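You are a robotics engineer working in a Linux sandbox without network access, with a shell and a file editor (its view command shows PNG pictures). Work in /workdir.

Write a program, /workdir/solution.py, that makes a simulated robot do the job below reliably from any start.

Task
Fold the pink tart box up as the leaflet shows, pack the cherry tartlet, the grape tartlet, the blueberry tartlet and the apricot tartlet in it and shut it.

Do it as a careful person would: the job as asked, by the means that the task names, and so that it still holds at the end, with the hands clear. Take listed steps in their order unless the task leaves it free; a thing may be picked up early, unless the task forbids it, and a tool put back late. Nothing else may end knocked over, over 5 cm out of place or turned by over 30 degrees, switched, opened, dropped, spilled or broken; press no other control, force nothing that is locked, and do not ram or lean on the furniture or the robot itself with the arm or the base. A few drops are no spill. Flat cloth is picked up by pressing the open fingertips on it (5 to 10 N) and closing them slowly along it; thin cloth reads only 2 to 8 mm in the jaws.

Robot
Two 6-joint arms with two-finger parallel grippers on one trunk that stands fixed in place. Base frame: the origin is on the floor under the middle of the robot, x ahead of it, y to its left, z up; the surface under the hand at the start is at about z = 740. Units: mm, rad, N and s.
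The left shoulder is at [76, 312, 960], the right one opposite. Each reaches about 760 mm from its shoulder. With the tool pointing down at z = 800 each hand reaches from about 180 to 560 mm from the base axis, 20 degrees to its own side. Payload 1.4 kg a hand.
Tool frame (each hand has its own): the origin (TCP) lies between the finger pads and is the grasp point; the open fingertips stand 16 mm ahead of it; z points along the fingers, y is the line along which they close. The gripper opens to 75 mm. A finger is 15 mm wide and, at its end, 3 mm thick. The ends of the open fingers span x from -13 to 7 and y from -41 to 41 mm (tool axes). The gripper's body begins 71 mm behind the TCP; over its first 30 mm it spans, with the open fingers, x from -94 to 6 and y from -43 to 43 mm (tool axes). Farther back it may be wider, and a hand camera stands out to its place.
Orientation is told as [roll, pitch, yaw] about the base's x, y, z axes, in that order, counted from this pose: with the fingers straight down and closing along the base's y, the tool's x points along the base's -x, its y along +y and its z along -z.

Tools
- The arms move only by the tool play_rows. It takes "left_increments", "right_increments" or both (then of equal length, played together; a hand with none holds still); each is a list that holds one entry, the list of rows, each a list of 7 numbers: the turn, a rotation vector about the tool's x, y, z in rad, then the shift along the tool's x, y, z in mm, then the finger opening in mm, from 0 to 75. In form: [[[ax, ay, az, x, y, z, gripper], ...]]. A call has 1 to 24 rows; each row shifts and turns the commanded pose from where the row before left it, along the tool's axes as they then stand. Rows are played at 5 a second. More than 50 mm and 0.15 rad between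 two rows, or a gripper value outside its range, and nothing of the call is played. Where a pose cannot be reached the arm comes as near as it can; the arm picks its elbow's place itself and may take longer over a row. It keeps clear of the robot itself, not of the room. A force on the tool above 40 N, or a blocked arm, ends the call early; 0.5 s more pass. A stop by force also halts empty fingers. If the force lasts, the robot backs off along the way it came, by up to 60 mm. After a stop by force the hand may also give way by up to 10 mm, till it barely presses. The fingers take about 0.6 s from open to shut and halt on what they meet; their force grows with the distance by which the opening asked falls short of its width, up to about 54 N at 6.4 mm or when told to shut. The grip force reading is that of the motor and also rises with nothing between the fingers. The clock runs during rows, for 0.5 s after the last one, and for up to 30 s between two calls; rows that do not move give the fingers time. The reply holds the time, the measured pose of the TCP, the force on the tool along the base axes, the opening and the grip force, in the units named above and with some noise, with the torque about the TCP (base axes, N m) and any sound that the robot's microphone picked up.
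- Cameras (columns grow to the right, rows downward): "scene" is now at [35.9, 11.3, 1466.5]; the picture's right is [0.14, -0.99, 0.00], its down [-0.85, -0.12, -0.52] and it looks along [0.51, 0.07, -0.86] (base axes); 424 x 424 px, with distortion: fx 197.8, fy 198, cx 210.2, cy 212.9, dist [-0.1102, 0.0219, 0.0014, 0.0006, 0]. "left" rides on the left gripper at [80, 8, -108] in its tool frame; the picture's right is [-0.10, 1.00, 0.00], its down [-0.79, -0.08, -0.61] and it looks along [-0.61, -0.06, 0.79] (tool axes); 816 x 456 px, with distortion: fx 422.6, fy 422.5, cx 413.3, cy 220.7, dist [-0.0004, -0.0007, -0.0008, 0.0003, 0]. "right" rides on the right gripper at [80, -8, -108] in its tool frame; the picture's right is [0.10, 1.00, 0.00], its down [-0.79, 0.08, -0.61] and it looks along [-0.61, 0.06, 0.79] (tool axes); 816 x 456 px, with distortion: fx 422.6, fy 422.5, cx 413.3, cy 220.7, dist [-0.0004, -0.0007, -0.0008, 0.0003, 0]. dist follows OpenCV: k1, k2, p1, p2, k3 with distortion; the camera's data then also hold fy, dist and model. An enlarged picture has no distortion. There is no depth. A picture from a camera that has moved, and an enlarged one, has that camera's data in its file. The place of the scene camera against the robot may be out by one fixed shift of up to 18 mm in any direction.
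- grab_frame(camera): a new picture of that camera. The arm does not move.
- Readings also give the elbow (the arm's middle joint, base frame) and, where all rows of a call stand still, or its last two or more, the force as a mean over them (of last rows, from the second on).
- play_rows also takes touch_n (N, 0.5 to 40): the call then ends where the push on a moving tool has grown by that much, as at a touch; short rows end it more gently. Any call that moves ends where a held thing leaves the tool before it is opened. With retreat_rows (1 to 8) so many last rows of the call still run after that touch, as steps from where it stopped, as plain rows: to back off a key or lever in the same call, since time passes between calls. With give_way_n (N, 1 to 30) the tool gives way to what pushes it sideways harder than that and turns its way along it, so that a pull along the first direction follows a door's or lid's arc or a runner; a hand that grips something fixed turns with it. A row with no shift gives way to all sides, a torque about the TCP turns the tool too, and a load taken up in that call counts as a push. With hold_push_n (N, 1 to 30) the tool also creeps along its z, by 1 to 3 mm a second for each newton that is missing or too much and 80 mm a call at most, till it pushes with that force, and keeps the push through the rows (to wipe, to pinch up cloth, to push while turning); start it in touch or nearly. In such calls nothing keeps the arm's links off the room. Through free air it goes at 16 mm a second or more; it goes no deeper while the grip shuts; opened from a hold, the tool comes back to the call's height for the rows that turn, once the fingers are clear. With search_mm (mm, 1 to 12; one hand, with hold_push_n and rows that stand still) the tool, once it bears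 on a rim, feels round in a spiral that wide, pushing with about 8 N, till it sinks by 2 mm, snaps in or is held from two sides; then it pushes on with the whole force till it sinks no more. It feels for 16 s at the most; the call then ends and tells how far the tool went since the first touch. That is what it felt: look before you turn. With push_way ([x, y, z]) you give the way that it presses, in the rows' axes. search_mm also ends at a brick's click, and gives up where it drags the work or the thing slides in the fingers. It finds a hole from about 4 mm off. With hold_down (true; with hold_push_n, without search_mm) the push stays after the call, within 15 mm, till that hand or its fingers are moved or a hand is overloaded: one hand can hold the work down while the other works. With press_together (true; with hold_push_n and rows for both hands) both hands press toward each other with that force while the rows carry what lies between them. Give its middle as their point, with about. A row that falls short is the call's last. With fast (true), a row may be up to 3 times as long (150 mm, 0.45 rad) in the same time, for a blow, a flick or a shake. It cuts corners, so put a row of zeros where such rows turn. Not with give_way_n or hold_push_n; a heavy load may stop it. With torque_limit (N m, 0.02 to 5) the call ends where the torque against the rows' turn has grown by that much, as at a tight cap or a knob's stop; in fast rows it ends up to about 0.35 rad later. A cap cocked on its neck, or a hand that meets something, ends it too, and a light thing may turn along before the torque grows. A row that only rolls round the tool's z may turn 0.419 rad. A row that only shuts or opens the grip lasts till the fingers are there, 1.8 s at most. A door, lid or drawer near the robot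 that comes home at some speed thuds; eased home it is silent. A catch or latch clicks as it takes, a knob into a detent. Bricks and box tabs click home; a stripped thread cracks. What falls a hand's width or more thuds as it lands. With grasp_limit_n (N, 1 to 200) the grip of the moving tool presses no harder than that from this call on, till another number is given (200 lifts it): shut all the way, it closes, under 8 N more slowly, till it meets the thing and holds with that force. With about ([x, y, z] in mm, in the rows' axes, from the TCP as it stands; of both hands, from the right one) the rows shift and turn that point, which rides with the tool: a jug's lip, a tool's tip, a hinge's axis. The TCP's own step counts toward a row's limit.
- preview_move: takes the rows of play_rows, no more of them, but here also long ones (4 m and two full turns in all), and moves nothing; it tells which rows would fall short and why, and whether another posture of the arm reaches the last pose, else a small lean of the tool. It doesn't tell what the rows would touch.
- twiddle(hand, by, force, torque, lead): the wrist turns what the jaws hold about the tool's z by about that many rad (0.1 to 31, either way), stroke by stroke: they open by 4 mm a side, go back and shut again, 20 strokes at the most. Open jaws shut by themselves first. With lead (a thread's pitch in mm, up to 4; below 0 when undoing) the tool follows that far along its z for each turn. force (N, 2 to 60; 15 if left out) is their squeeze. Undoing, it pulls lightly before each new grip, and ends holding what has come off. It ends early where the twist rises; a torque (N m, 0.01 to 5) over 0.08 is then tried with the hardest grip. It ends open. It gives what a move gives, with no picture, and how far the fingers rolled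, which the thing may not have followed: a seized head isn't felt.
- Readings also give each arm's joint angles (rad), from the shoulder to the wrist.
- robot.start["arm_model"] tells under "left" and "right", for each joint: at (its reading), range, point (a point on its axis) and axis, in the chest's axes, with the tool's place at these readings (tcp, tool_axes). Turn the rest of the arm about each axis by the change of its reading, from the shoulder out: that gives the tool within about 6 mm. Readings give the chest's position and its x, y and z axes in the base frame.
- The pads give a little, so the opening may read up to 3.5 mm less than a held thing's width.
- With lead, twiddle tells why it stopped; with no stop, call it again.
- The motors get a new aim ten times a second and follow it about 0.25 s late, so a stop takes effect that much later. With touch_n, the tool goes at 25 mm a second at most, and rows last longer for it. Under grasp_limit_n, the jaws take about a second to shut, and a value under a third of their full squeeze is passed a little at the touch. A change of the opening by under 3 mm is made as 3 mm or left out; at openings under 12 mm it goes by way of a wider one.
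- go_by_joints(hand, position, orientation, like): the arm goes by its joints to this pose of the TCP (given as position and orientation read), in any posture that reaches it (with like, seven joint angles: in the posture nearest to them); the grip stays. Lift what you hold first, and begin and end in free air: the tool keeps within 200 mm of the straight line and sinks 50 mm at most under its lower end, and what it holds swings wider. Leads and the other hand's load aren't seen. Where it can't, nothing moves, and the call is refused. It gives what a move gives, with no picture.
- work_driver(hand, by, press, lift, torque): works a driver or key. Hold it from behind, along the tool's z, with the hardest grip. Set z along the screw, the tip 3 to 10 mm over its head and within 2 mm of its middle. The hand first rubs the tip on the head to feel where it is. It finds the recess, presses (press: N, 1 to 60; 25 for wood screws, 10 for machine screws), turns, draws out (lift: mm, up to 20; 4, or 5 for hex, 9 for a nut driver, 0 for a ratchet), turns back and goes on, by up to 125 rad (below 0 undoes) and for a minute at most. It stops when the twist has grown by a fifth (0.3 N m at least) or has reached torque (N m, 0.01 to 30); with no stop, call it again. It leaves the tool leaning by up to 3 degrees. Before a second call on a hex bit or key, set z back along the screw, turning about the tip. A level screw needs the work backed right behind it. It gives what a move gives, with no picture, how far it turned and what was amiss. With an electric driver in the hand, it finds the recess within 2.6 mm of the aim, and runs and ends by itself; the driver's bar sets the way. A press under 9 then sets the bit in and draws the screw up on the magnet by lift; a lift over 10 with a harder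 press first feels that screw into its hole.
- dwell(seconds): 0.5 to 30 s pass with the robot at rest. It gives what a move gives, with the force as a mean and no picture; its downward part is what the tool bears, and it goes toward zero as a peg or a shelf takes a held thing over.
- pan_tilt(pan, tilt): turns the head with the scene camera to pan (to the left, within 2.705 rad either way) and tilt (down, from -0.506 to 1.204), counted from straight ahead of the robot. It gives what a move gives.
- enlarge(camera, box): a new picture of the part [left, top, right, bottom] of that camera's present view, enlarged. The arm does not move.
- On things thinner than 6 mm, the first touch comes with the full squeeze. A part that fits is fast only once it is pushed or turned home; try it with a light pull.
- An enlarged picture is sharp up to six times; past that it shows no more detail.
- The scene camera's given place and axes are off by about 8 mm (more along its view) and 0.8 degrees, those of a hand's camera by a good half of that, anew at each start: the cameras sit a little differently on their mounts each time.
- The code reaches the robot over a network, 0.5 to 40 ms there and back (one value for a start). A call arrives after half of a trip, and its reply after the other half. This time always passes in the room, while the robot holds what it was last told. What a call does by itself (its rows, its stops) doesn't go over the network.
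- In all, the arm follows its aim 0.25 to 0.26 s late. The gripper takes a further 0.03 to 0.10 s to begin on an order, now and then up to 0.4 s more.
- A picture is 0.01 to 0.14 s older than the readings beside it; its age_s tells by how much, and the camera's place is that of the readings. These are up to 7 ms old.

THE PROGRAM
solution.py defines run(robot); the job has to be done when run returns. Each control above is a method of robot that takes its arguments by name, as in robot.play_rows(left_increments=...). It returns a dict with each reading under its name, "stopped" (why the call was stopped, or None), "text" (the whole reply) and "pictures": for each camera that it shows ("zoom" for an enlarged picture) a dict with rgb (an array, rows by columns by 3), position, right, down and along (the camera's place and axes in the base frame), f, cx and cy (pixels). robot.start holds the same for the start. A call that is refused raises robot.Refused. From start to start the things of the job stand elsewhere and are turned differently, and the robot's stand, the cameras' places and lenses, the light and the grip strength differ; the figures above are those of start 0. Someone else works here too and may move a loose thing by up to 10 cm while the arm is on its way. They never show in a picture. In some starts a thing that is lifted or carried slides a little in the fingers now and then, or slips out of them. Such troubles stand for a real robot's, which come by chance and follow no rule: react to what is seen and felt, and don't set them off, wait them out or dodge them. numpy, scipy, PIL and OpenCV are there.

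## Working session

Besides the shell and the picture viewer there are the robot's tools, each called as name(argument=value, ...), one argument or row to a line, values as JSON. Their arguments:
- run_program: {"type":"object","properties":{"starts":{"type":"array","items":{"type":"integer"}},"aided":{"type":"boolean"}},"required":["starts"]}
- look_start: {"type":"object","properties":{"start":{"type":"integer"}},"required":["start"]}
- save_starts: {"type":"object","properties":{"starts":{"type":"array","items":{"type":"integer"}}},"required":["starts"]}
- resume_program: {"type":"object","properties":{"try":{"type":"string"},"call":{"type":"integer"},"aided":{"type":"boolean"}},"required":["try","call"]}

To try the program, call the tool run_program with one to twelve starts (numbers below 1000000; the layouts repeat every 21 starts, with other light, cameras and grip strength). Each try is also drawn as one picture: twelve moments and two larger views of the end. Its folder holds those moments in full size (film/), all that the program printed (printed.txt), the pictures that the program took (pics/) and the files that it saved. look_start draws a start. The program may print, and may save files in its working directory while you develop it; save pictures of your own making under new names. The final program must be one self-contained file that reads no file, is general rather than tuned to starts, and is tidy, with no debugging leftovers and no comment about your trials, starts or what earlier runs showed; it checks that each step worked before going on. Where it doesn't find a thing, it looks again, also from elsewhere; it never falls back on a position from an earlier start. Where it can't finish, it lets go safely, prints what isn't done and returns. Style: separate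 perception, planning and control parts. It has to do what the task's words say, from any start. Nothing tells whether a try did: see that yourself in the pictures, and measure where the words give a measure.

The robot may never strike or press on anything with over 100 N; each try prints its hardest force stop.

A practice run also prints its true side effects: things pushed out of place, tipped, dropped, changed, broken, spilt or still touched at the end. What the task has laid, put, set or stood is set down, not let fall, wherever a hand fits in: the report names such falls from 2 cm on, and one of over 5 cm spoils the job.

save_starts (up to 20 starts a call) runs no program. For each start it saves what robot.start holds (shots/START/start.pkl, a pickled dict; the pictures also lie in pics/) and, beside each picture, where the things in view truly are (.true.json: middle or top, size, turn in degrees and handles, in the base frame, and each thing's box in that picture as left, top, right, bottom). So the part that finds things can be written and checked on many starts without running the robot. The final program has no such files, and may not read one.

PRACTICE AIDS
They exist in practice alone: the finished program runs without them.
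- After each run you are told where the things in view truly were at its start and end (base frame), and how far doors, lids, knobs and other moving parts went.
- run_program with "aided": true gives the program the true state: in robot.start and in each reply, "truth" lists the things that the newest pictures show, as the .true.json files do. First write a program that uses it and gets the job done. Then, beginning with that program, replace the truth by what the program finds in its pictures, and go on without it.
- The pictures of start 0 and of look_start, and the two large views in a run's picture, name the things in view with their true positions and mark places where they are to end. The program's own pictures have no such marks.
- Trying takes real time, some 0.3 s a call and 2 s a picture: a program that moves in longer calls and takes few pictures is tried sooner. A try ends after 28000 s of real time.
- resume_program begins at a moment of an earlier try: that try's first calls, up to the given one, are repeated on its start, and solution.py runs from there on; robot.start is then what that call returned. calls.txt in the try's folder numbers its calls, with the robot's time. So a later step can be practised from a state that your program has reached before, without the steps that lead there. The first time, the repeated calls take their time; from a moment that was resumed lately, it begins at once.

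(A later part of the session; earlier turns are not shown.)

run_program(
  starts=[112,126,127,129,130,131,132,135,136,138,141,144],
  aided=true,
)

```text
start 112: the program ran to its end; ended at 1086 s after 678 calls; force stops 0; side effects: none; picture: runs/087_start112/film.png
truly, at the start (base frame, mm): pink tart box middle [360.0, -191.0, 742.0], turned 180.0 degrees; cherry tartlet middle [369.0, 180.0, 762.0], turned 80.0 degrees; pink tart box inside top [360.0, -193.0, 743.0], turned 180.0 degrees; grape tartlet middle [383.0, 265.0, 762.0], turned 103.0 degrees; blueberry tartlet middle [270.0, 197.0, 762.0], turned 126.0 degrees; apricot tartlet middle [285.0, 282.0, 762.0], turned 149.0 degrees; pastry board middle [327.0, 231.0, 746.0], turned 80.0 degrees; pink tart box front wall middle [360.0, -80.0, 741.0], turned to 0.0 degrees (shut 90.0, open 0.0); pink tart box right front ear middle [254.0, -79.0, 741.0], turned to 0.0 degrees (shut 90.0, open 0.0); pink tart box wall top middle [360.0, -52.0, 741.0], turned to -0.0 degrees (shut 90.0, open 0.0); pink tart box inner wall middle [360.0, -25.0, 741.0], turned to -0.0 degrees (shut 90.0, open 0.0); pink tart box right side middle [254.0, -191.0, 742.0], turned to -0.0 degrees (shut 90.0, open 0.0); pink tart box left front ear middle [466.0, -79.0, 741.0], turned to 0.0 degrees (shut 90.0, open 0.0); pink tart box left side middle [466.0, -191.0, 742.0], turned to -0.0 degrees (shut 90.0, open 0.0); pink tart box back wall middle [360.0, -303.0, 742.0], turned to -0.0 degrees (shut 90.0, open 0.0); pink tart box right back ear middle [254.0, -302.0, 742.0], turned to -0.0 degrees (shut 90.0, open 0.0)
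truly, at the end (base frame, mm): pink tart box middle [377.0, -125.0, 741.0], turned -179.0 degrees; pink tart box inside top [377.0, -126.0, 743.0], turned -179.0 degrees; pastry board middle [327.0, 231.0, 746.0], turned 80.0 degrees; pink tart box right back ear middle [323.0, -209.0, 766.0], turned to 89.4 degrees (shut 90.0, open 0.0); pink tart box back wall middle [378.0, -212.0, 766.0], turned to 87.6 degrees (shut 90.0, open 0.0); pink tart box right lid wing middle [301.0, -130.0, 768.0], turned to 93.9 degrees (shut 90.0, open 0.0); pink tart box right side middle [295.0, -125.0, 766.0], turned to 90.0 degrees (shut 90.0, open 0.0); pink tart box lid middle [377.0, -132.0, 787.0], turned to 94.7 degrees (shut 90.0, open 0.0); pink tart box left lid wing middle [454.0, -129.0, 768.0], turned to 89.7 degrees (shut 90.0, open 0.0); pink tart box left side middle [458.0, -124.0, 766.0], turned to 89.6 degrees (shut 90.0, open 0.0); box leaflet middle [638.0, -295.0, 873.0], turned -93.0 degrees; pink tart box wall top middle [376.0, -41.0, 790.0], turned to 90.6 degrees (shut 90.0, open 0.0); pink tart box lid flap middle [376.0, -50.0, 764.0], turned to 85.0 degrees (shut 90.0, open 0.0)
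truly, parts that move: pink tart box front wall turns from 90 (shut) to 0 (open) degrees: 0 at the start, 0 to 91.2 on the way, 89.4 at the end; pink tart box right front ear turns from 90 (shut) to 0 (open) degrees: 0 at the start, -76.8 to 151 on the way, 89.6 at the end; pink tart box wall top turns from 90 (shut) to 0 (open) degrees: -0 at the start, -0.2 to 98.3 on the way, 90.6 at the end; pink tart box inner wall turns from 90 (shut) to 0 (open) degrees: -0 at the start, -0 to 110.4 on the way, 88.6 at the end; pink tart box right side turns from 90 (shut) to 0 (open) degrees: -0 at the start, -0 to 160.3 on the way, 90 at the end; pink tart box left front ear turns from 90 (shut) to 0 (open) degrees: 0 at the start, -21.2 to 158.3 on the way, 89.6 at the end; pink tart box left side turns from 90 (shut) to 0 (open) degrees: -0 at the start, -0 to 143.9 on the way, 89.6 at the end; pink tart box back wall turns from 90 (shut) to 0 (open) degrees: -0 at the start, -1.3 to 90.5 on the way, 87.6 at the end

start 126: the program ran to its end; ended at 1079 s after 657 calls; force stops 0; side effects: none; picture: runs/087_start126/film.png
truly, at the start (base frame, mm): pink tart box middle [360.0, -191.0, 742.0], turned 180.0 degrees; cherry tartlet middle [362.0, 165.0, 762.0], turned -51.0 degrees; pink tart box inside top [360.0, -193.0, 743.0], turned 180.0 degrees; grape tartlet middle [415.0, 98.0, 762.0], turned -28.0 degrees; blueberry tartlet middle [440.0, 228.0, 762.0], turned -5.0 degrees; apricot tartlet middle [494.0, 160.0, 762.0], turned 18.0 degrees; pink tart box front wall middle [360.0, -80.0, 741.0], turned to 0.0 degrees (shut 90.0, open 0.0); pink tart box right front ear middle [254.0, -79.0, 741.0], turned to 0.0 degrees (shut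 90.0, open 0.0); pink tart box right side middle [254.0, -191.0, 742.0], turned to -0.0 degrees (shut 90.0, open 0.0); pink tart box wall top middle [360.0, -52.0, 741.0], turned to -0.0 degrees (shut 90.0, open 0.0); pink tart box inner wall middle [360.0, -25.0, 741.0], turned to -0.0 degrees (shut 90.0, open 0.0); pink tart box left front ear middle [466.0, -79.0, 741.0], turned to 0.0 degrees (shut 90.0, open 0.0); pink tart box left side middle [466.0, -191.0, 742.0], turned to -0.0 degrees (shut 90.0, open 0.0); pink tart box back wall middle [360.0, -303.0, 742.0], turned to -0.0 degrees (shut 90.0, open 0.0); pink tart box right back ear middle [254.0, -302.0, 742.0], turned to -0.0 degrees (shut 90.0, open 0.0); pink tart box left back ear middle [466.0, -302.0, 742.0], turned to -0.0 degrees (shut 90.0, open 0.0)
truly, at the end (base frame, mm): pink tart box middle [387.0, -121.0, 741.0], turned -178.0 degrees; pink tart box right back ear middle [335.0, -206.0, 766.0], turned to 89.4 degrees (shut 90.0, open 0.0); pink tart box back wall middle [389.0, -208.0, 766.0], turned to 87.6 degrees (shut 90.0, open 0.0); pink tart box right lid wing middle [310.0, -127.0, 768.0], turned to 90.8 degrees (shut 90.0, open 0.0); pink tart box right side middle [306.0, -123.0, 766.0], turned to 90.0 degrees (shut 90.0, open 0.0); pink tart box lid middle [387.0, -128.0, 787.0], turned to 94.7 degrees (shut 90.0, open 0.0); pastry board middle [428.0, 163.0, 746.0], turned -51.0 degrees; pink tart box left lid wing middle [464.0, -123.0, 768.0], turned to 90.5 degrees (shut 90.0, open 0.0); pink tart box left side middle [468.0, -118.0, 766.0], turned to 90.3 degrees (shut 90.0, open 0.0); pink tart box right front ear middle [332.0, -39.0, 766.0], turned to 89.6 degrees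 (shut 90.0, open 0.0); pink tart box wall top middle [385.0, -37.0, 791.0], turned to 90.0 degrees (shut 90.0, open 0.0)
truly, parts that move: pink tart box front wall turns from 90 (shut) to 0 (open) degrees: 0 at the start, 0 to 91 on the way, 89.4 at the end; pink tart box right front ear turns from 90 (shut) to 0 (open) degrees: 0 at the start, -77.6 to 155.5 on the way, 89.6 at the end; pink tart box right side turns from 90 (shut) to 0 (open) degrees: -0 at the start, -0 to 160.5 on the way, 90 at the end; pink tart box wall top turns from 90 (shut) to 0 (open) degrees: -0 at the start, -0.2 to 98.4 on the way, 90 at the end; pink tart box inner wall turns from 90 (shut) to 0 (open) degrees: -0 at the start, -0 to 111.4 on the way, 89.2 at the end; pink tart box left front ear turns from 90 (shut) to 0 (open) degrees: 0 at the start, -23.4 to 154.3 on the way, 89.6 at the end; pink tart box left side turns from 90 (shut) to 0 (open) degrees: -0 at the start, -0 to 144.7 on the way, 90.3 at the end; pink tart box back wall turns from 90 (shut) to 0 (open) degrees: -0 at the start, -0.8 to 90.5 on the way, 87.6 at the end

start 127: the program ran to its end; ended at 1137 s after 695 calls; force stops 0; side effects: none; picture: runs/087_start127/film.png
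truly, at the start (base frame, mm): pink tart box middle [460.0, -191.0, 742.0], turned 180.0 degrees; cherry tartlet middle [558.0, 253.0, 762.0], turned 159.0 degrees; grape tartlet middle [478.0, 284.0, 762.0], turned -178.0 degrees; blueberry tartlet middle [523.0, 160.0, 762.0], turned -155.0 degrees; apricot tartlet middle [442.0, 190.0, 762.0], turned -132.0 degrees; pink tart box right front ear middle [354.0, -79.0, 741.0], turned to 0.0 degrees (shut 90.0, open 0.0); pink tart box right side middle [354.0, -191.0, 742.0], turned to -0.0 degrees (shut 90.0, open 0.0); pink tart box front wall middle [460.0, -80.0, 741.0], turned to 0.0 degrees (shut 90.0, open 0.0); pink tart box wall top middle [460.0, -52.0, 741.0], turned to -0.0 degrees (shut 90.0, open 0.0); pink tart box inner wall middle [460.0, -25.0, 741.0], turned to -0.0 degrees (shut 90.0, open 0.0); pink tart box right back ear middle [354.0, -302.0, 742.0], turned to -0.0 degrees (shut 90.0, open 0.0); pink tart box left front ear middle [566.0, -79.0, 741.0], turned to 0.0 degrees (shut 90.0, open 0.0); pink tart box back wall middle [460.0, -303.0, 742.0], turned to -0.0 degrees (shut 90.0, open 0.0); pink tart box left side middle [566.0, -191.0, 742.0], turned to -0.0 degrees (shut 90.0, open 0.0); pink tart box right lid wing middle [364.0, -412.0, 741.0], turned to 0.0 degrees (shut 90.0, open 0.0); pink tart box left back ear middle [566.0, -302.0, 742.0], turned to -0.0 degrees (shut 90.0, open 0.0)
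truly, at the end (base frame, mm): pink tart box middle [371.0, -140.0, 741.0], turned -180.0 degrees; pink tart box right back ear middle [318.0, -224.0, 766.0], turned to 89.5 degrees (shut 90.0, open 0.0); pink tart box back wall middle [372.0, -228.0, 766.0], turned to 87.6 degrees (shut 90.0, open 0.0); pink tart box right lid wing middle [296.0, -145.0, 768.0], turned to 95.1 degrees (shut 90.0, open 0.0); pink tart box right side middle [290.0, -140.0, 766.0], turned to 90.6 degrees (shut 90.0, open 0.0); pink tart box lid middle [371.0, -147.0, 787.0], turned to 94.7 degrees (shut 90.0, open 0.0); pastry board middle [500.0, 222.0, 746.0], turned 159.0 degrees; pink tart box left lid wing middle [448.0, -144.0, 768.0], turned to 90.4 degrees (shut 90.0, open 0.0); pink tart box left side middle [453.0, -140.0, 766.0], turned to 89.6 degrees (shut 90.0, open 0.0); pink tart box wall top middle [371.0, -56.0, 791.0], turned to 89.9 degrees (shut 90.0, open 0.0); pink tart box lid flap middle [371.0, -65.0, 764.0], turned to 85.0 degrees (shut 90.0, open 0.0); pink tart box inner wall middle [371.0, -60.0, 766.0], turned to 89.2 degrees (shut 90.0, open 0.0); pink tart box front wall middle [371.0, -53.0, 766.0], turned to 89.4 degrees (shut 90.0, open 0.0)
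truly, parts that move: pink tart box right front ear turns from 90 (shut) to 0 (open) degrees: 0 at the start, -76.9 to 153.4 on the way, 89.6 at the end; pink tart box right side turns from 90 (shut) to 0 (open) degrees: -0 at the start, -0 to 160.4 on the way, 90.6 at the end; pink tart box front wall turns from 90 (shut) to 0 (open) degrees: 0 at the start, -1.9 to 91.1 on the way, 89.4 at the end; pink tart box wall top turns from 90 (shut) to 0 (open) degrees: -0 at the start, -0.4 to 98.3 on the way, 89.9 at the end; pink tart box inner wall turns from 90 (shut) to 0 (open) degrees: -0 at the start, -0.2 to 109.3 on the way, 89.2 at the end; pink tart box right back ear turns from 90 (shut) to 0 (open) degrees: -0 at the start, -75.4 to 155 on the way, 89.5 at the end; pink tart box left front ear turns from 90 (shut) to 0 (open) degrees: 0 at the start, -18.7 to 152.4 on the way, 89.6 at the end; pink tart box back wall turns from 90 (shut) to 0 (open) degrees: -0 at the start, -0.8 to 90.5 on the way, 87.6 at the end

start 129: the program ran to its end; ended at 1084 s after 669 calls; force stops 0; side effects: none; picture: runs/087_start129/film.png
truly, at the start (base frame, mm): pink tart box middle [410.0, -191.0, 742.0], turned 180.0 degrees; cherry tartlet middle [357.0, 312.0, 762.0], turned -152.0 degrees; pink tart box inside top [410.0, -193.0, 743.0], turned 180.0 degrees; grape tartlet middle [281.0, 271.0, 762.0], turned -129.0 degrees; blueberry tartlet middle [405.0, 224.0, 762.0], turned -106.0 degrees; apricot tartlet middle [329.0, 183.0, 762.0], turned -83.0 degrees; pink tart box right front ear middle [304.0, -79.0, 741.0], turned to 0.0 degrees (shut 90.0, open 0.0); pastry board middle [343.0, 248.0, 746.0], turned -152.0 degrees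; pink tart box right side middle [304.0, -191.0, 742.0], turned to -0.0 degrees (shut 90.0, open 0.0); pink tart box wall top middle [410.0, -52.0, 741.0], turned to -0.0 degrees (shut 90.0, open 0.0); pink tart box front wall middle [410.0, -80.0, 741.0], turned to 0.0 degrees (shut 90.0, open 0.0); pink tart box inner wall middle [410.0, -25.0, 741.0], turned to -0.0 degrees (shut 90.0, open 0.0); pink tart box left front ear middle [516.0, -79.0, 741.0], turned to 0.0 degrees (shut 90.0, open 0.0); pink tart box right back ear middle [304.0, -302.0, 742.0], turned to -0.0 degrees (shut 90.0, open 0.0); pink tart box left side middle [516.0, -192.0, 742.0], turned to -0.0 degrees (shut 90.0, open 0.0); pink tart box back wall middle [410.0, -303.0, 742.0], turned to -0.0 degrees (shut 90.0, open 0.0)
truly, at the end (base frame, mm): pink tart box middle [391.0, -136.0, 741.0], turned 179.0 degrees; pink tart box inside top [391.0, -138.0, 743.0], turned 179.0 degrees; pastry board middle [343.0, 248.0, 746.0], turned -152.0 degrees; pink tart box right back ear middle [336.0, -219.0, 766.0], turned to 89.4 degrees (shut 90.0, open 0.0); pink tart box back wall middle [390.0, -224.0, 766.0], turned to 87.6 degrees (shut 90.0, open 0.0); pink tart box right lid wing middle [315.0, -140.0, 768.0], turned to 94.2 degrees (shut 90.0, open 0.0); pink tart box right side middle [309.0, -135.0, 766.0], turned to 89.6 degrees (shut 90.0, open 0.0); pink tart box lid middle [391.0, -143.0, 787.0], turned to 94.7 degrees (shut 90.0, open 0.0); pink tart box left lid wing middle [467.0, -141.0, 768.0], turned to 90.8 degrees (shut 90.0, open 0.0); pink tart box left side middle [472.0, -137.0, 766.0], turned to 90.0 degrees (shut 90.0, open 0.0); pink tart box wall top middle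 [392.0, -52.0, 790.0], turned to 90.7 degrees (shut 90.0, open 0.0); pink tart box lid flap middle [392.0, -61.0, 764.0], turned to 85.0 degrees (shut 90.0, open 0.0); pink tart box inner wall middle [392.0, -56.0, 766.0], turned to 88.5 degrees (shut 90.0, open 0.0)
truly, parts that move: pink tart box right front ear turns from 90 (shut) to 0 (open) degrees: 0 at the start, -77 to 149.5 on the way, 89.6 at the end; pink tart box right side turns from 90 (shut) to 0 (open) degrees: -0 at the start, -0 to 160.5 on the way, 89.6 at the end; pink tart box wall top turns from 90 (shut) to 0 (open) degrees: -0 at the start, -0.2 to 97.9 on the way, 90.7 at the end; pink tart box front wall turns from 90 (shut) to 0 (open) degrees: 0 at the start, 0 to 90.7 on the way, 89.4 at the end; pink tart box inner wall turns from 90 (shut) to 0 (open) degrees: -0 at the start, -0 to 110.6 on the way, 88.5 at the end; pink tart box left front ear turns from 90 (shut) to 0 (open) degrees: 0 at the start, -25.8 to 150.8 on the way, 89.6 at the end; pink tart box right back ear turns from 90 (shut) to 0 (open) degrees: -0 at the start, -76.9 to 151.1 on the way, 89.4 at the end; pink tart box left side turns from 90 (shut) to 0 (open) degrees: -0 at the start, -0 to 145.6 on the way, 90 at the end

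start 130: the program ran to its end; ended at 1112 s after 708 calls; force stops 0; side effects: none; picture: runs/087_start130/film.png
truly, at the start (base frame, mm): pink tart box middle [410.0, -241.0, 742.0], turned 180.0 degrees; cherry tartlet middle [407.0, 191.0, 762.0], turned 151.0 degrees; pink tart box inside top [410.0, -243.0, 743.0], turned 180.0 degrees; grape tartlet middle [332.0, 232.0, 762.0], turned 174.0 degrees; blueberry tartlet middle [359.0, 103.0, 762.0], turned -163.0 degrees; apricot tartlet middle [284.0, 145.0, 762.0], turned -140.0 degrees; pink tart box right front ear middle [304.0, -129.0, 741.0], turned to 0.0 degrees (shut 90.0, open 0.0); pink tart box right side middle [304.0, -241.0, 742.0], turned to -0.0 degrees (shut 90.0, open 0.0); pink tart box front wall middle [410.0, -130.0, 741.0], turned to 0.0 degrees (shut 90.0, open 0.0); pink tart box wall top middle [410.0, -102.0, 741.0], turned to -0.0 degrees (shut 90.0, open 0.0); pink tart box inner wall middle [410.0, -75.0, 741.0], turned to -0.0 degrees (shut 90.0, open 0.0); pink tart box right back ear middle [304.0, -352.0, 742.0], turned to -0.0 degrees (shut 90.0, open 0.0); pink tart box left front ear middle [516.0, -129.0, 741.0], turned to 0.0 degrees (shut 90.0, open 0.0); pink tart box back wall middle [410.0, -353.0, 742.0], turned to -0.0 degrees (shut 90.0, open 0.0); pink tart box left side middle [516.0, -242.0, 742.0], turned to -0.0 degrees (shut 90.0, open 0.0); pink tart box left back ear middle [516.0, -352.0, 742.0], turned to -0.0 degrees (shut 90.0, open 0.0)
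truly, at the end (base frame, mm): pink tart box middle [366.0, -139.0, 741.0], turned 178.0 degrees; pink tart box right back ear middle [309.0, -221.0, 766.0], turned to 89.5 degrees (shut 90.0, open 0.0); pink tart box back wall middle [362.0, -227.0, 766.0], turned to 87.6 degrees (shut 90.0, open 0.0); pastry board middle [345.0, 168.0, 746.0], turned 151.0 degrees; pink tart box right lid wing middle [289.0, -141.0, 768.0], turned to 91.6 degrees (shut 90.0, open 0.0); pink tart box right side middle [284.0, -136.0, 766.0], turned to 90.4 degrees (shut 90.0, open 0.0); pink tart box lid middle [365.0, -146.0, 787.0], turned to 94.7 degrees (shut 90.0, open 0.0); pink tart box left lid wing middle [442.0, -147.0, 768.0], turned to 90.3 degrees (shut 90.0, open 0.0); pink tart box left side middle [447.0, -143.0, 766.0], turned to 89.6 degrees (shut 90.0, open 0.0); pink tart box right front ear middle [317.0, -54.0, 766.0], turned to 89.6 degrees (shut 90.0, open 0.0); pink tart box wall top middle [369.0, -56.0, 790.0], turned to 91.0 degrees (shut 90.0, open 0.0); pink tart box lid flap middle [369.0, -64.0, 764.0], turned to 85.0 degrees (shut 90.0, open 0.0); pink tart box inner wall middle [369.0, -60.0, 766.0], turned to 88.1 degrees (shut 90.0, open 0.0); pink tart box front wall middle [369.0, -53.0, 766.0], turned to 89.4 degrees (shut 90.0, open 0.0)
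truly, parts that move: pink tart box right front ear turns from 90 (shut) to 0 (open) degrees: 0 at the start, -78.9 to 157.6 on the way, 89.6 at the end; pink tart box right side turns from 90 (shut) to 0 (open) degrees: -0 at the start, -0 to 161.6 on the way, 90.4 at the end; pink tart box front wall turns from 90 (shut) to 0 (open) degrees: 0 at the start, 0 to 90.8 on the way, 89.4 at the end; pink tart box wall top turns from 90 (shut) to 0 (open) degrees: -0 at the start, -0.2 to 98.3 on the way, 91 at the end; pink tart box inner wall turns from 90 (shut) to 0 (open) degrees: -0 at the start, -0 to 109.9 on the way, 88.1 at the end; pink tart box right back ear turns from 90 (shut) to 0 (open) degrees: -0 at the start, -78.9 to 154.5 on the way, 89.5 at the end; pink tart box left front ear turns from 90 (shut) to 0 (open) degrees: 0 at the start, -19.2 to 153.1 on the way, 89.6 at the end; pink tart box back wall turns from 90 (shut) to 0 (open) degrees: -0 at the start, -0.7 to 90.5 on the way, 87.6 at the end

start 131: the program ran to its end; ended at 1065 s after 644 calls; force stops 0; side effects: none; picture: runs/087_start131/film.png
truly, at the start (base frame, mm): pink tart box middle [460.0, -291.0, 742.0], turned 180.0 degrees; cherry tartlet middle [388.0, 201.0, 762.0], turned -144.0 degrees; pink tart box inside top [460.0, -293.0, 743.0], turned 180.0 degrees; grape tartlet middle [318.0, 150.0, 762.0], turned -121.0 degrees; blueberry tartlet middle [446.0, 119.0, 762.0], turned -98.0 degrees; apricot tartlet middle [376.0, 69.0, 762.0], turned -75.0 degrees; pink tart box right front ear middle [354.0, -179.0, 741.0], turned to 0.0 degrees (shut 90.0, open 0.0); pink tart box right side middle [354.0, -291.0, 742.0], turned to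 -0.0 degrees (shut 90.0, open 0.0); pink tart box wall top middle [460.0, -152.0, 741.0], turned to -0.0 degrees (shut 90.0, open 0.0); pink tart box front wall middle [460.0, -180.0, 741.0], turned to 0.0 degrees (shut 90.0, open 0.0); pink tart box inner wall middle [460.0, -125.0, 741.0], turned to -0.0 degrees (shut 90.0, open 0.0); pink tart box right back ear middle [354.0, -402.0, 742.0], turned to -0.0 degrees (shut 90.0, open 0.0); pink tart box left front ear middle [566.0, -179.0, 741.0], turned to 0.0 degrees (shut 90.0, open 0.0); pink tart box back wall middle [460.0, -403.0, 742.0], turned to -0.0 degrees (shut 90.0, open 0.0); pink tart box left side middle [566.0, -292.0, 742.0], turned to -0.0 degrees (shut 90.0, open 0.0); pastry board middle [382.0, 135.0, 746.0], turned -144.0 degrees
truly, at the end (base frame, mm): pink tart box middle [369.0, -128.0, 741.0], turned -180.0 degrees; pink tart box inside top [369.0, -130.0, 743.0], turned -180.0 degrees; pink tart box right back ear middle [315.0, -212.0, 766.0], turned to 89.5 degrees (shut 90.0, open 0.0); pink tart box back wall middle [369.0, -216.0, 766.0], turned to 87.6 degrees (shut 90.0, open 0.0); pink tart box right lid wing middle [293.0, -133.0, 768.0], turned to 94.8 degrees (shut 90.0, open 0.0); pink tart box right side middle [287.0, -129.0, 766.0], turned to 90.5 degrees (shut 90.0, open 0.0); pink tart box lid middle [369.0, -135.0, 787.0], turned to 94.7 degrees (shut 90.0, open 0.0); pastry board middle [382.0, 135.0, 746.0], turned -144.0 degrees; pink tart box left lid wing middle [445.0, -132.0, 768.0], turned to 90.6 degrees (shut 90.0, open 0.0); pink tart box left side middle [450.0, -128.0, 766.0], turned to 89.6 degrees (shut 90.0, open 0.0); pink tart box wall top middle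 [368.0, -45.0, 790.0], turned to 91.2 degrees (shut 90.0, open 0.0); pink tart box lid flap middle [368.0, -53.0, 764.0], turned to 85.0 degrees (shut 90.0, open 0.0); pink tart box inner wall middle [368.0, -48.0, 766.0], turned to 88.0 degrees (shut 90.0, open 0.0)
truly, parts that move: pink tart box right front ear turns from 90 (shut) to 0 (open) degrees: 0 at the start, -78.9 to 155.3 on the way, 89.6 at the end; pink tart box right side turns from 90 (shut) to 0 (open) degrees: -0 at the start, -0 to 161.5 on the way, 90.5 at the end; pink tart box wall top turns from 90 (shut) to 0 (open) degrees: -0 at the start, -0.2 to 98.5 on the way, 91.2 at the end; pink tart box front wall turns from 90 (shut) to 0 (open) degrees: 0 at the start, 0 to 90.6 on the way, 89.4 at the end; pink tart box inner wall turns from 90 (shut) to 0 (open) degrees: -0 at the start, -0 to 105.1 on the way, 88 at the end; pink tart box right back ear turns from 90 (shut) to 0 (open) degrees: -0 at the start, -78.9 to 151.8 on the way, 89.5 at the end; pink tart box left front ear turns from 90 (shut) to 0 (open) degrees: 0 at the start, -21.3 to 152.3 on the way, 89.6 at the end; pink tart box back wall turns from 90 (shut) to 0 (open) degrees: -0 at the start, -0.9 to 90.5 on the way, 87.6 at the end

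start 132: the program ran to its end; ended at 1166 s after 726 calls; force stops 0; side effects: none; picture: runs/087_start132/film.png
truly, at the start (base frame, mm): pink tart box middle [410.0, -92.0, 742.0], turned -180.0 degrees; cherry tartlet middle [359.0, 411.0, 762.0], turned -124.0 degrees; pink tart box inside top [410.0, -94.0, 743.0], turned -180.0 degrees; grape tartlet middle [311.0, 340.0, 762.0], turned -101.0 degrees; blueberry tartlet middle [442.0, 356.0, 762.0], turned -78.0 degrees; apricot tartlet middle [394.0, 284.0, 762.0], turned -55.0 degrees; pink tart box right front ear middle [304.0, 20.0, 741.0], turned to 0.0 degrees (shut 90.0, open 0.0); pink tart box right side middle [304.0, -92.0, 742.0], turned to -0.0 degrees (shut 90.0, open 0.0); pastry board middle [377.0, 348.0, 746.0], turned -124.0 degrees; pink tart box front wall middle [410.0, 19.0, 741.0], turned to 0.0 degrees (shut 90.0, open 0.0); pink tart box wall top middle [410.0, 47.0, 741.0], turned to -0.0 degrees (shut 90.0, open 0.0); pink tart box inner wall middle [409.0, 74.0, 741.0], turned to -0.0 degrees (shut 90.0, open 0.0); pink tart box right back ear middle [304.0, -203.0, 742.0], turned to -0.0 degrees (shut 90.0, open 0.0); pink tart box left front ear middle [516.0, 20.0, 741.0], turned to 0.0 degrees (shut 90.0, open 0.0); pink tart box back wall middle [410.0, -204.0, 742.0], turned to -0.0 degrees (shut 90.0, open 0.0); pink tart box left side middle [516.0, -92.0, 742.0], turned to -0.0 degrees (shut 90.0, open 0.0)
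truly, at the end (base frame, mm): pink tart box middle [389.0, -139.0, 741.0], turned 180.0 degrees; pink tart box inside top [389.0, -141.0, 743.0], turned 180.0 degrees; pastry board middle [377.0, 348.0, 746.0], turned -124.0 degrees; pink tart box right back ear middle [335.0, -222.0, 766.0], turned to 89.5 degrees (shut 90.0, open 0.0); pink tart box back wall middle [389.0, -227.0, 766.0], turned to 87.8 degrees (shut 90.0, open 0.0); pink tart box right lid wing middle [314.0, -143.0, 768.0], turned to 95.3 degrees (shut 90.0, open 0.0); pink tart box right side middle [308.0, -139.0, 766.0], turned to 90.5 degrees (shut 90.0, open 0.0); pink tart box lid middle [389.0, -146.0, 787.0], turned to 94.5 degrees (shut 90.0, open 0.0); pink tart box left lid wing middle [466.0, -144.0, 768.0], turned to 90.5 degrees (shut 90.0, open 0.0); pink tart box left side middle [471.0, -139.0, 766.0], turned to 89.6 degrees (shut 90.0, open 0.0); pink tart box wall top middle [390.0, -56.0, 791.0], turned to 90.2 degrees (shut 90.0, open 0.0); pink tart box lid flap middle [389.0, -64.0, 764.0], turned to 85.2 degrees (shut 90.0, open 0.0); pink tart box inner wall middle [389.0, -59.0, 766.0], turned to 88.9 degrees (shut 90.0, open 0.0)
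truly, parts that move: pink tart box right front ear turns from 90 (shut) to 0 (open) degrees: 0 at the start, -78.3 to 151.4 on the way, 89.6 at the end; pink tart box right side turns from 90 (shut) to 0 (open) degrees: -0 at the start, -0 to 161.1 on the way, 90.5 at the end; pink tart box front wall turns from 90 (shut) to 0 (open) degrees: 0 at the start, 0 to 90.8 on the way, 89.4 at the end; pink tart box wall top turns from 90 (shut) to 0 (open) degrees: -0 at the start, -0.2 to 98.1 on the way, 90.2 at the end; pink tart box inner wall turns from 90 (shut) to 0 (open) degrees: -0 at the start, -0 to 106.4 on the way, 88.9 at the end; pink tart box right back ear turns from 90 (shut) to 0 (open) degrees: -0 at the start, -77.3 to 153.2 on the way, 89.5 at the end; pink tart box left front ear turns from 90 (shut) to 0 (open) degrees: 0 at the start, -23.2 to 155 on the way, 89.6 at the end; pink tart box back wall turns from 90 (shut) to 0 (open) degrees: -0 at the start, -0.6 to 90.5 on the way, 87.8 at the end

start 135: the program ran to its end; ended at 1056 s after 655 calls; force stops 0; side effects: none; picture: runs/087_start135/film.png
truly, at the start (base frame, mm): pink tart box middle [460.0, -91.0, 742.0], turned 180.0 degrees; cherry tartlet middle [421.0, 183.0, 762.0], turned 53.0 degrees; pink tart box inside top [460.0, -93.0, 743.0], turned 180.0 degrees; grape tartlet middle [473.0, 251.0, 762.0], turned 76.0 degrees; blueberry tartlet middle [342.0, 244.0, 762.0], turned 99.0 degrees; apricot tartlet middle [394.0, 312.0, 762.0], turned 122.0 degrees; pink tart box right front ear middle [354.0, 21.0, 741.0], turned to 0.0 degrees (shut 90.0, open 0.0); pink tart box right side middle [354.0, -91.0, 742.0], turned to -0.0 degrees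 (shut 90.0, open 0.0); pastry board middle [407.0, 248.0, 746.0], turned 53.0 degrees; pink tart box front wall middle [460.0, 20.0, 741.0], turned to 0.0 degrees (shut 90.0, open 0.0); pink tart box right back ear middle [354.0, -202.0, 742.0], turned to -0.0 degrees (shut 90.0, open 0.0); pink tart box wall top middle [460.0, 48.0, 741.0], turned to -0.0 degrees (shut 90.0, open 0.0); pink tart box inner wall middle [460.0, 75.0, 741.0], turned to -0.0 degrees (shut 90.0, open 0.0); pink tart box back wall middle [460.0, -203.0, 742.0], turned to -0.0 degrees (shut 90.0, open 0.0); pink tart box left front ear middle [566.0, 21.0, 741.0], turned to 0.0 degrees (shut 90.0, open 0.0); pink tart box right lid wing middle [364.0, -312.0, 741.0], turned to 0.0 degrees (shut 90.0, open 0.0)
truly, at the end (base frame, mm): pink tart box middle [382.0, -131.0, 741.0], turned 179.0 degrees; pink tart box inside top [382.0, -133.0, 743.0], turned 179.0 degrees; pink tart box right back ear middle [327.0, -214.0, 766.0], turned to 89.5 degrees (shut 90.0, open 0.0); pink tart box back wall middle [381.0, -219.0, 766.0], turned to 87.6 degrees (shut 90.0, open 0.0); pastry board middle [411.0, 246.0, 746.0], turned 52.0 degrees; pink tart box right lid wing middle [306.0, -135.0, 768.0], turned to 93.5 degrees (shut 90.0, open 0.0); pink tart box right side middle [300.0, -130.0, 766.0], turned to 90.2 degrees (shut 90.0, open 0.0); pink tart box lid middle [382.0, -138.0, 787.0], turned to 94.7 degrees (shut 90.0, open 0.0); pink tart box left lid wing middle [459.0, -137.0, 768.0], turned to 89.9 degrees (shut 90.0, open 0.0); pink tart box left side middle [463.0, -132.0, 766.0], turned to 89.6 degrees (shut 90.0, open 0.0); pink tart box wall top middle [383.0, -48.0, 791.0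], turned to 90.3 degrees (shut 90.0, open 0.0); pink tart box lid flap middle [383.0, -56.0, 764.0], turned to 85.0 degrees (shut 90.0, open 0.0); pink tart box inner wall middle [383.0, -52.0, 766.0], turned to 88.9 degrees (shut 90.0, open 0.0)
truly, parts that move: pink tart box right front ear turns from 90 (shut) to 0 (open) degrees: 0 at the start, -78 to 151.9 on the way, 89.6 at the end; pink tart box right side turns from 90 (shut) to 0 (open) degrees: -0 at the start, -0 to 160.7 on the way, 90.2 at the end; pink tart box front wall turns from 90 (shut) to 0 (open) degrees: 0 at the start, 0 to 91 on the way, 89.4 at the end; pink tart box right back ear turns from 90 (shut) to 0 (open) degrees: -0 at the start, -77.9 to 152.1 on the way, 89.5 at the end; pink tart box wall top turns from 90 (shut) to 0 (open) degrees: -0 at the start, -0.2 to 98.3 on the way, 90.3 at the end; pink tart box inner wall turns from 90 (shut) to 0 (open) degrees: -0 at the start, -0 to 111.1 on the way, 88.9 at the end; pink tart box back wall turns from 90 (shut) to 0 (open) degrees: -0 at the start, -0.9 to 90.5 on the way, 87.6 at the end; pink tart box left front ear turns from 90 (shut) to 0 (open) degrees: 0 at the start, -21.3 to 156 on the way, 89.6 at the end

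start 136: the program ran to its end; ended at 1021 s after 634 calls; force stops 0; side effects: none; picture: runs/087_start136/film.png
truly, at the start (base frame, mm): pink tart box middle [410.0, -191.0, 742.0], turned 180.0 degrees; cherry tartlet middle [483.0, 240.0, 762.0], turned -174.0 degrees; pink tart box inside top [410.0, -193.0, 743.0], turned 180.0 degrees; grape tartlet middle [397.0, 231.0, 762.0], turned -151.0 degrees; blueberry tartlet middle [493.0, 140.0, 762.0], turned -128.0 degrees; apricot tartlet middle [407.0, 131.0, 762.0], turned -105.0 degrees; pastry board middle [445.0, 186.0, 746.0], turned -174.0 degrees; pink tart box right front ear middle [304.0, -79.0, 741.0], turned to 0.0 degrees (shut 90.0, open 0.0); pink tart box right side middle [304.0, -191.0, 742.0], turned to -0.0 degrees (shut 90.0, open 0.0); pink tart box front wall middle [410.0, -80.0, 741.0], turned to 0.0 degrees (shut 90.0, open 0.0); pink tart box wall top middle [410.0, -52.0, 741.0], turned to -0.0 degrees (shut 90.0, open 0.0); pink tart box inner wall middle [410.0, -25.0, 741.0], turned to -0.0 degrees (shut 90.0, open 0.0); pink tart box right back ear middle [304.0, -302.0, 742.0], turned to -0.0 degrees (shut 90.0, open 0.0); pink tart box left front ear middle [516.0, -79.0, 741.0], turned to 0.0 degrees (shut 90.0, open 0.0); pink tart box back wall middle [410.0, -303.0, 742.0], turned to -0.0 degrees (shut 90.0, open 0.0); pink tart box left side middle [516.0, -192.0, 742.0], turned to -0.0 degrees (shut 90.0, open 0.0)
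truly, at the end (base frame, mm): pink tart box middle [368.0, -133.0, 741.0], turned -180.0 degrees; pink tart box inside top [368.0, -135.0, 743.0], turned -180.0 degrees; pink tart box right back ear middle [315.0, -216.0, 766.0], turned to 89.5 degrees (shut 90.0, open 0.0); pink tart box back wall middle [368.0, -221.0, 766.0], turned to 87.6 degrees (shut 90.0, open 0.0); pink tart box right lid wing middle [293.0, -138.0, 768.0], turned to 94.4 degrees (shut 90.0, open 0.0); pink tart box right side middle [287.0, -133.0, 766.0], turned to 90.7 degrees (shut 90.0, open 0.0); pink tart box lid middle [368.0, -140.0, 787.0], turned to 94.7 degrees (shut 90.0, open 0.0); pastry board middle [445.0, 186.0, 746.0], turned -174.0 degrees; pink tart box left lid wing middle [445.0, -137.0, 768.0], turned to 90.2 degrees (shut 90.0, open 0.0); pink tart box left side middle [450.0, -133.0, 766.0], turned to 89.8 degrees (shut 90.0, open 0.0); pink tart box right front ear middle [316.0, -50.0, 766.0], turned to 89.6 degrees (shut 90.0, open 0.0); pink tart box wall top middle [368.0, -49.0, 790.0], turned to 91.1 degrees (shut 90.0, open 0.0); pink tart box lid flap middle [368.0, -58.0, 764.0], turned to 85.0 degrees (shut 90.0, open 0.0); pink tart box inner wall middle [368.0, -53.0, 766.0], turned to 88.1 degrees (shut 90.0, open 0.0)
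truly, parts that move: pink tart box right front ear turns from 90 (shut) to 0 (open) degrees: 0 at the start, -78.9 to 152.9 on the way, 89.6 at the end; pink tart box right side turns from 90 (shut) to 0 (open) degrees: -0 at the start, -0 to 161.5 on the way, 90.7 at the end; pink tart box front wall turns from 90 (shut) to 0 (open) degrees: 0 at the start, 0 to 91.3 on the way, 89.4 at the end; pink tart box wall top turns from 90 (shut) to 0 (open) degrees: -0 at the start, -0.2 to 98.1 on the way, 91.1 at the end; pink tart box inner wall turns from 90 (shut) to 0 (open) degrees: -0 at the start, -0 to 111.7 on the way, 88.1 at the end; pink tart box right back ear turns from 90 (shut) to 0 (open) degrees: -0 at the start, -78.9 to 153.4 on the way, 89.5 at the end; pink tart box left front ear turns from 90 (shut) to 0 (open) degrees: 0 at the start, -19.5 to 149.4 on the way, 89.6 at the end; pink tart box back wall turns from 90 (shut) to 0 (open) degrees: -0 at the start, -0.8 to 90.5 on the way, 87.6 at the end

start 138: the program ran to its end; ended at 1134 s after 683 calls; force stops 0; side effects: none; picture: runs/087_start138/film.png
truly, at the start (base frame, mm): pink tart box middle [510.0, -142.0, 742.0], turned 180.0 degrees; cherry tartlet middle [628.0, 162.0, 762.0], turned 96.0 degrees; pink tart box inside top [510.0, -143.0, 743.0], turned 180.0 degrees; grape tartlet middle [619.0, 248.0, 762.0], turned 119.0 degrees; blueberry tartlet middle [528.0, 151.0, 762.0], turned 142.0 degrees; apricot tartlet middle [519.0, 237.0, 762.0], turned 165.0 degrees; pink tart box right side middle [404.0, -141.0, 742.0], turned to -0.0 degrees (shut 90.0, open 0.0); pink tart box right front ear middle [404.0, -29.0, 741.0], turned to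 0.0 degrees (shut 90.0, open 0.0); pink tart box right back ear middle [404.0, -252.0, 742.0], turned to -0.0 degrees (shut 90.0, open 0.0); pink tart box front wall middle [510.0, -30.0, 741.0], turned to 0.0 degrees (shut 90.0, open 0.0); pink tart box wall top middle [510.0, -2.0, 741.0], turned to -0.0 degrees (shut 90.0, open 0.0); pink tart box back wall middle [510.0, -253.0, 742.0], turned to -0.0 degrees (shut 90.0, open 0.0); pink tart box inner wall middle [510.0, 25.0, 741.0], turned to -0.0 degrees (shut 90.0, open 0.0); pink tart box right lid wing middle [414.0, -362.0, 741.0], turned to 0.0 degrees (shut 90.0, open 0.0); pink tart box left side middle [616.0, -142.0, 742.0], turned to -0.0 degrees (shut 90.0, open 0.0); pink tart box lid middle [510.0, -359.0, 741.0], turned to 0.0 degrees (shut 90.0, open 0.0)
truly, at the end (base frame, mm): pink tart box middle [375.0, -136.0, 741.0], turned 178.0 degrees; pink tart box right back ear middle [319.0, -218.0, 766.0], turned to 89.5 degrees (shut 90.0, open 0.0); pink tart box back wall middle [372.0, -224.0, 766.0], turned to 87.6 degrees (shut 90.0, open 0.0); pink tart box right lid wing middle [299.0, -138.0, 768.0], turned to 94.6 degrees (shut 90.0, open 0.0); pink tart box right side middle [294.0, -134.0, 766.0], turned to 90.2 degrees (shut 90.0, open 0.0); pink tart box lid middle [375.0, -143.0, 787.0], turned to 94.7 degrees (shut 90.0, open 0.0); pink tart box left lid wing middle [452.0, -143.0, 768.0], turned to 90.5 degrees (shut 90.0, open 0.0); pink tart box left side middle [457.0, -138.0, 766.0], turned to 89.6 degrees (shut 90.0, open 0.0); pink tart box wall top middle [377.0, -52.0, 790.0], turned to 90.6 degrees (shut 90.0, open 0.0); pink tart box lid flap middle [377.0, -61.0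, 764.0], turned to 85.0 degrees (shut 90.0, open 0.0); pink tart box inner wall middle [377.0, -56.0, 766.0], turned to 88.6 degrees (shut 90.0, open 0.0)
truly, parts that move: pink tart box right side turns from 90 (shut) to 0 (open) degrees: -0 at the start, -0 to 161.7 on the way, 90.2 at the end; pink tart box right front ear turns from 90 (shut) to 0 (open) degrees: 0 at the start, -78.9 to 148.7 on the way, 89.6 at the end; pink tart box right back ear turns from 90 (shut) to 0 (open) degrees: -0 at the start, -78.9 to 152.5 on the way, 89.5 at the end; pink tart box front wall turns from 90 (shut) to 0 (open) degrees: 0 at the start, -0.3 to 90.9 on the way, 89.4 at the end; pink tart box wall top turns from 90 (shut) to 0 (open) degrees: -0 at the start, -0.2 to 98.2 on the way, 90.6 at the end; pink tart box back wall turns from 90 (shut) to 0 (open) degrees: -0 at the start, -0.9 to 90.5 on the way, 87.6 at the end; pink tart box inner wall turns from 90 (shut) to 0 (open) degrees: -0 at the start, -0 to 109.9 on the way, 88.6 at the end; pink tart box right lid wing turns from 90 (shut) to 0 (open) degrees: 0 at the start, 0 to 164.5 on the way, 94.6 at the end

start 141: the program ran to its end; ended at 1045 s after 657 calls; force stops 0; side effects: none; picture: runs/087_start141/film.png
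truly, at the start (base frame, mm): pink tart box middle [510.0, -191.0, 742.0], turned 180.0 degrees; cherry tartlet middle [494.0, 230.0, 762.0], turned 148.0 degrees; pink tart box inside top [510.0, -193.0, 743.0], turned 180.0 degrees; grape tartlet middle [421.0, 276.0, 762.0], turned 171.0 degrees; blueberry tartlet middle [440.0, 146.0, 762.0], turned -166.0 degrees; apricot tartlet middle [367.0, 192.0, 762.0], turned -143.0 degrees; pink tart box right front ear middle [404.0, -79.0, 741.0], turned to 0.0 degrees (shut 90.0, open 0.0); pink tart box right side middle [404.0, -191.0, 742.0], turned to -0.0 degrees (shut 90.0, open 0.0); pink tart box front wall middle [510.0, -80.0, 741.0], turned to 0.0 degrees (shut 90.0, open 0.0); pink tart box wall top middle [510.0, -52.0, 741.0], turned to -0.0 degrees (shut 90.0, open 0.0); pink tart box inner wall middle [510.0, -25.0, 741.0], turned to -0.0 degrees (shut 90.0, open 0.0); pink tart box right back ear middle [404.0, -302.0, 742.0], turned to -0.0 degrees (shut 90.0, open 0.0); pink tart box left front ear middle [616.0, -79.0, 741.0], turned to 0.0 degrees (shut 90.0, open 0.0); pink tart box back wall middle [510.0, -303.0, 742.0], turned to -0.0 degrees (shut 90.0, open 0.0); pastry board middle [430.0, 211.0, 746.0], turned 148.0 degrees; pink tart box left side middle [616.0, -191.0, 742.0], turned to -0.0 degrees (shut 90.0, open 0.0)
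truly, at the end (base frame, mm): pink tart box middle [373.0, -123.0, 741.0], turned 180.0 degrees; pink tart box inside top [373.0, -125.0, 743.0], turned 180.0 degrees; pink tart box right back ear middle [320.0, -207.0, 766.0], turned to 89.5 degrees (shut 90.0, open 0.0); pink tart box back wall middle [373.0, -211.0, 766.0], turned to 87.6 degrees (shut 90.0, open 0.0); pink tart box right lid wing middle [299.0, -128.0, 768.0], turned to 96.6 degrees (shut 90.0, open 0.0); pink tart box right side middle [292.0, -123.0, 766.0], turned to 90.6 degrees (shut 90.0, open 0.0); pastry board middle [430.0, 211.0, 746.0], turned 148.0 degrees; pink tart box lid middle [373.0, -130.0, 787.0], turned to 94.7 degrees (shut 90.0, open 0.0); pink tart box left lid wing middle [450.0, -128.0, 768.0], turned to 90.2 degrees (shut 90.0, open 0.0); pink tart box left side middle [455.0, -123.0, 766.0], turned to 89.6 degrees (shut 90.0, open 0.0); pink tart box wall top middle [374.0, -40.0, 790.0], turned to 91.3 degrees (shut 90.0, open 0.0); pink tart box lid flap middle [374.0, -48.0, 764.0], turned to 85.0 degrees (shut 90.0, open 0.0)
truly, parts that move: pink tart box right front ear turns from 90 (shut) to 0 (open) degrees: 0 at the start, -78.1 to 150.8 on the way, 89.6 at the end; pink tart box right side turns from 90 (shut) to 0 (open) degrees: -0 at the start, -0 to 160.9 on the way, 90.6 at the end; pink tart box front wall turns from 90 (shut) to 0 (open) degrees: 0 at the start, -0.8 to 91.3 on the way, 89.4 at the end; pink tart box wall top turns from 90 (shut) to 0 (open) degrees: -0 at the start, -0.2 to 98.3 on the way, 91.3 at the end; pink tart box inner wall turns from 90 (shut) to 0 (open) degrees: -0 at the start, -0 to 110.5 on the way, 87.8 at the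 end; pink tart box right back ear turns from 90 (shut) to 0 (open) degrees: -0 at the start, -78.1 to 153 on the way, 89.5 at the end; pink tart box left front ear turns from 90 (shut) to 0 (open) degrees: 0 at the start, -18.3 to 152.6 on the way, 89.6 at the end; pink tart box back wall turns from 90 (shut) to 0 (open) degrees: -0 at the start, -0.9 to 90.5 on the way, 87.6 at the end

start 144: the program ran to its end; ended at 1045 s after 645 calls; force stops 0; side effects: none; picture: runs/087_start144/film.png
truly, at the start (base frame, mm): pink tart box middle [460.0, -141.0, 742.0], turned 180.0 degrees; cherry tartlet middle [408.0, 332.0, 762.0], turned -96.0 degrees; pink tart box inside top [460.0, -143.0, 743.0], turned 180.0 degrees; grape tartlet middle [399.0, 246.0, 762.0], turned -73.0 degrees; blueberry tartlet middle [507.0, 321.0, 762.0], turned -50.0 degrees; apricot tartlet middle [498.0, 236.0, 762.0], turned -27.0 degrees; pastry board middle [453.0, 284.0, 746.0], turned -96.0 degrees; pink tart box right front ear middle [354.0, -29.0, 741.0], turned to 0.0 degrees (shut 90.0, open 0.0); pink tart box right side middle [354.0, -141.0, 742.0], turned to -0.0 degrees (shut 90.0, open 0.0); pink tart box front wall middle [460.0, -30.0, 741.0], turned to 0.0 degrees (shut 90.0, open 0.0); pink tart box wall top middle [460.0, -2.0, 741.0], turned to -0.0 degrees (shut 90.0, open 0.0); pink tart box right back ear middle [354.0, -252.0, 742.0], turned to -0.0 degrees (shut 90.0, open 0.0); pink tart box inner wall middle [460.0, 25.0, 741.0], turned to -0.0 degrees (shut 90.0, open 0.0); pink tart box back wall middle [460.0, -253.0, 742.0], turned to -0.0 degrees (shut 90.0, open 0.0); pink tart box left front ear middle [566.0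, -29.0, 741.0], turned to 0.0 degrees (shut 90.0, open 0.0); pink tart box left side middle [566.0, -142.0, 742.0], turned to -0.0 degrees (shut 90.0, open 0.0)
truly, at the end (base frame, mm): pink tart box middle [387.0, -125.0, 741.0], turned -180.0 degrees; pink tart box inside top [387.0, -126.0, 743.0], turned -180.0 degrees; pink tart box right back ear middle [334.0, -208.0, 766.0], turned to 89.4 degrees (shut 90.0, open 0.0); pink tart box back wall middle [388.0, -212.0, 766.0], turned to 87.6 degrees (shut 90.0, open 0.0); pastry board middle [453.0, 284.0, 746.0], turned -96.0 degrees; pink tart box right lid wing middle [312.0, -129.0, 768.0], turned to 93.1 degrees (shut 90.0, open 0.0); pink tart box right side middle [306.0, -125.0, 766.0], turned to 89.8 degrees (shut 90.0, open 0.0); pink tart box lid middle [387.0, -132.0, 787.0], turned to 94.7 degrees (shut 90.0, open 0.0); pink tart box left lid wing middle [464.0, -129.0, 768.0], turned to 91.3 degrees (shut 90.0, open 0.0); pink tart box left side middle [469.0, -124.0, 766.0], turned to 89.8 degrees (shut 90.0, open 0.0); pink tart box right front ear middle [335.0, -41.0, 766.0], turned to 89.6 degrees (shut 90.0, open 0.0); pink tart box wall top middle [387.0, -41.0, 791.0], turned to 90.4 degrees (shut 90.0, open 0.0)
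truly, parts that move: pink tart box right front ear turns from 90 (shut) to 0 (open) degrees: 0 at the start, -76.9 to 152.2 on the way, 89.6 at the end; pink tart box right side turns from 90 (shut) to 0 (open) degrees: -0 at the start, -0 to 160.3 on the way, 89.8 at the end; pink tart box front wall turns from 90 (shut) to 0 (open) degrees: 0 at the start, -1.2 to 91.3 on the way, 89.4 at the end; pink tart box wall top turns from 90 (shut) to 0 (open) degrees: -0 at the start, -0.2 to 98.3 on the way, 90.4 at the end; pink tart box right back ear turns from 90 (shut) to 0 (open) degrees: -0 at the start, -76.8 to 147.5 on the way, 89.4 at the end; pink tart box inner wall turns from 90 (shut) to 0 (open) degrees: -0 at the start, -0 to 111.1 on the way, 88.8 at the end; pink tart box back wall turns from 90 (shut) to 0 (open) degrees: -0 at the start, -0.8 to 90.5 on the way, 87.6 at the end; pink tart box left front ear turns from 90 (shut) to 0 (open) degrees: 0 at the start, -19.8 to 152.6 on the way, 89.6 at the end
```

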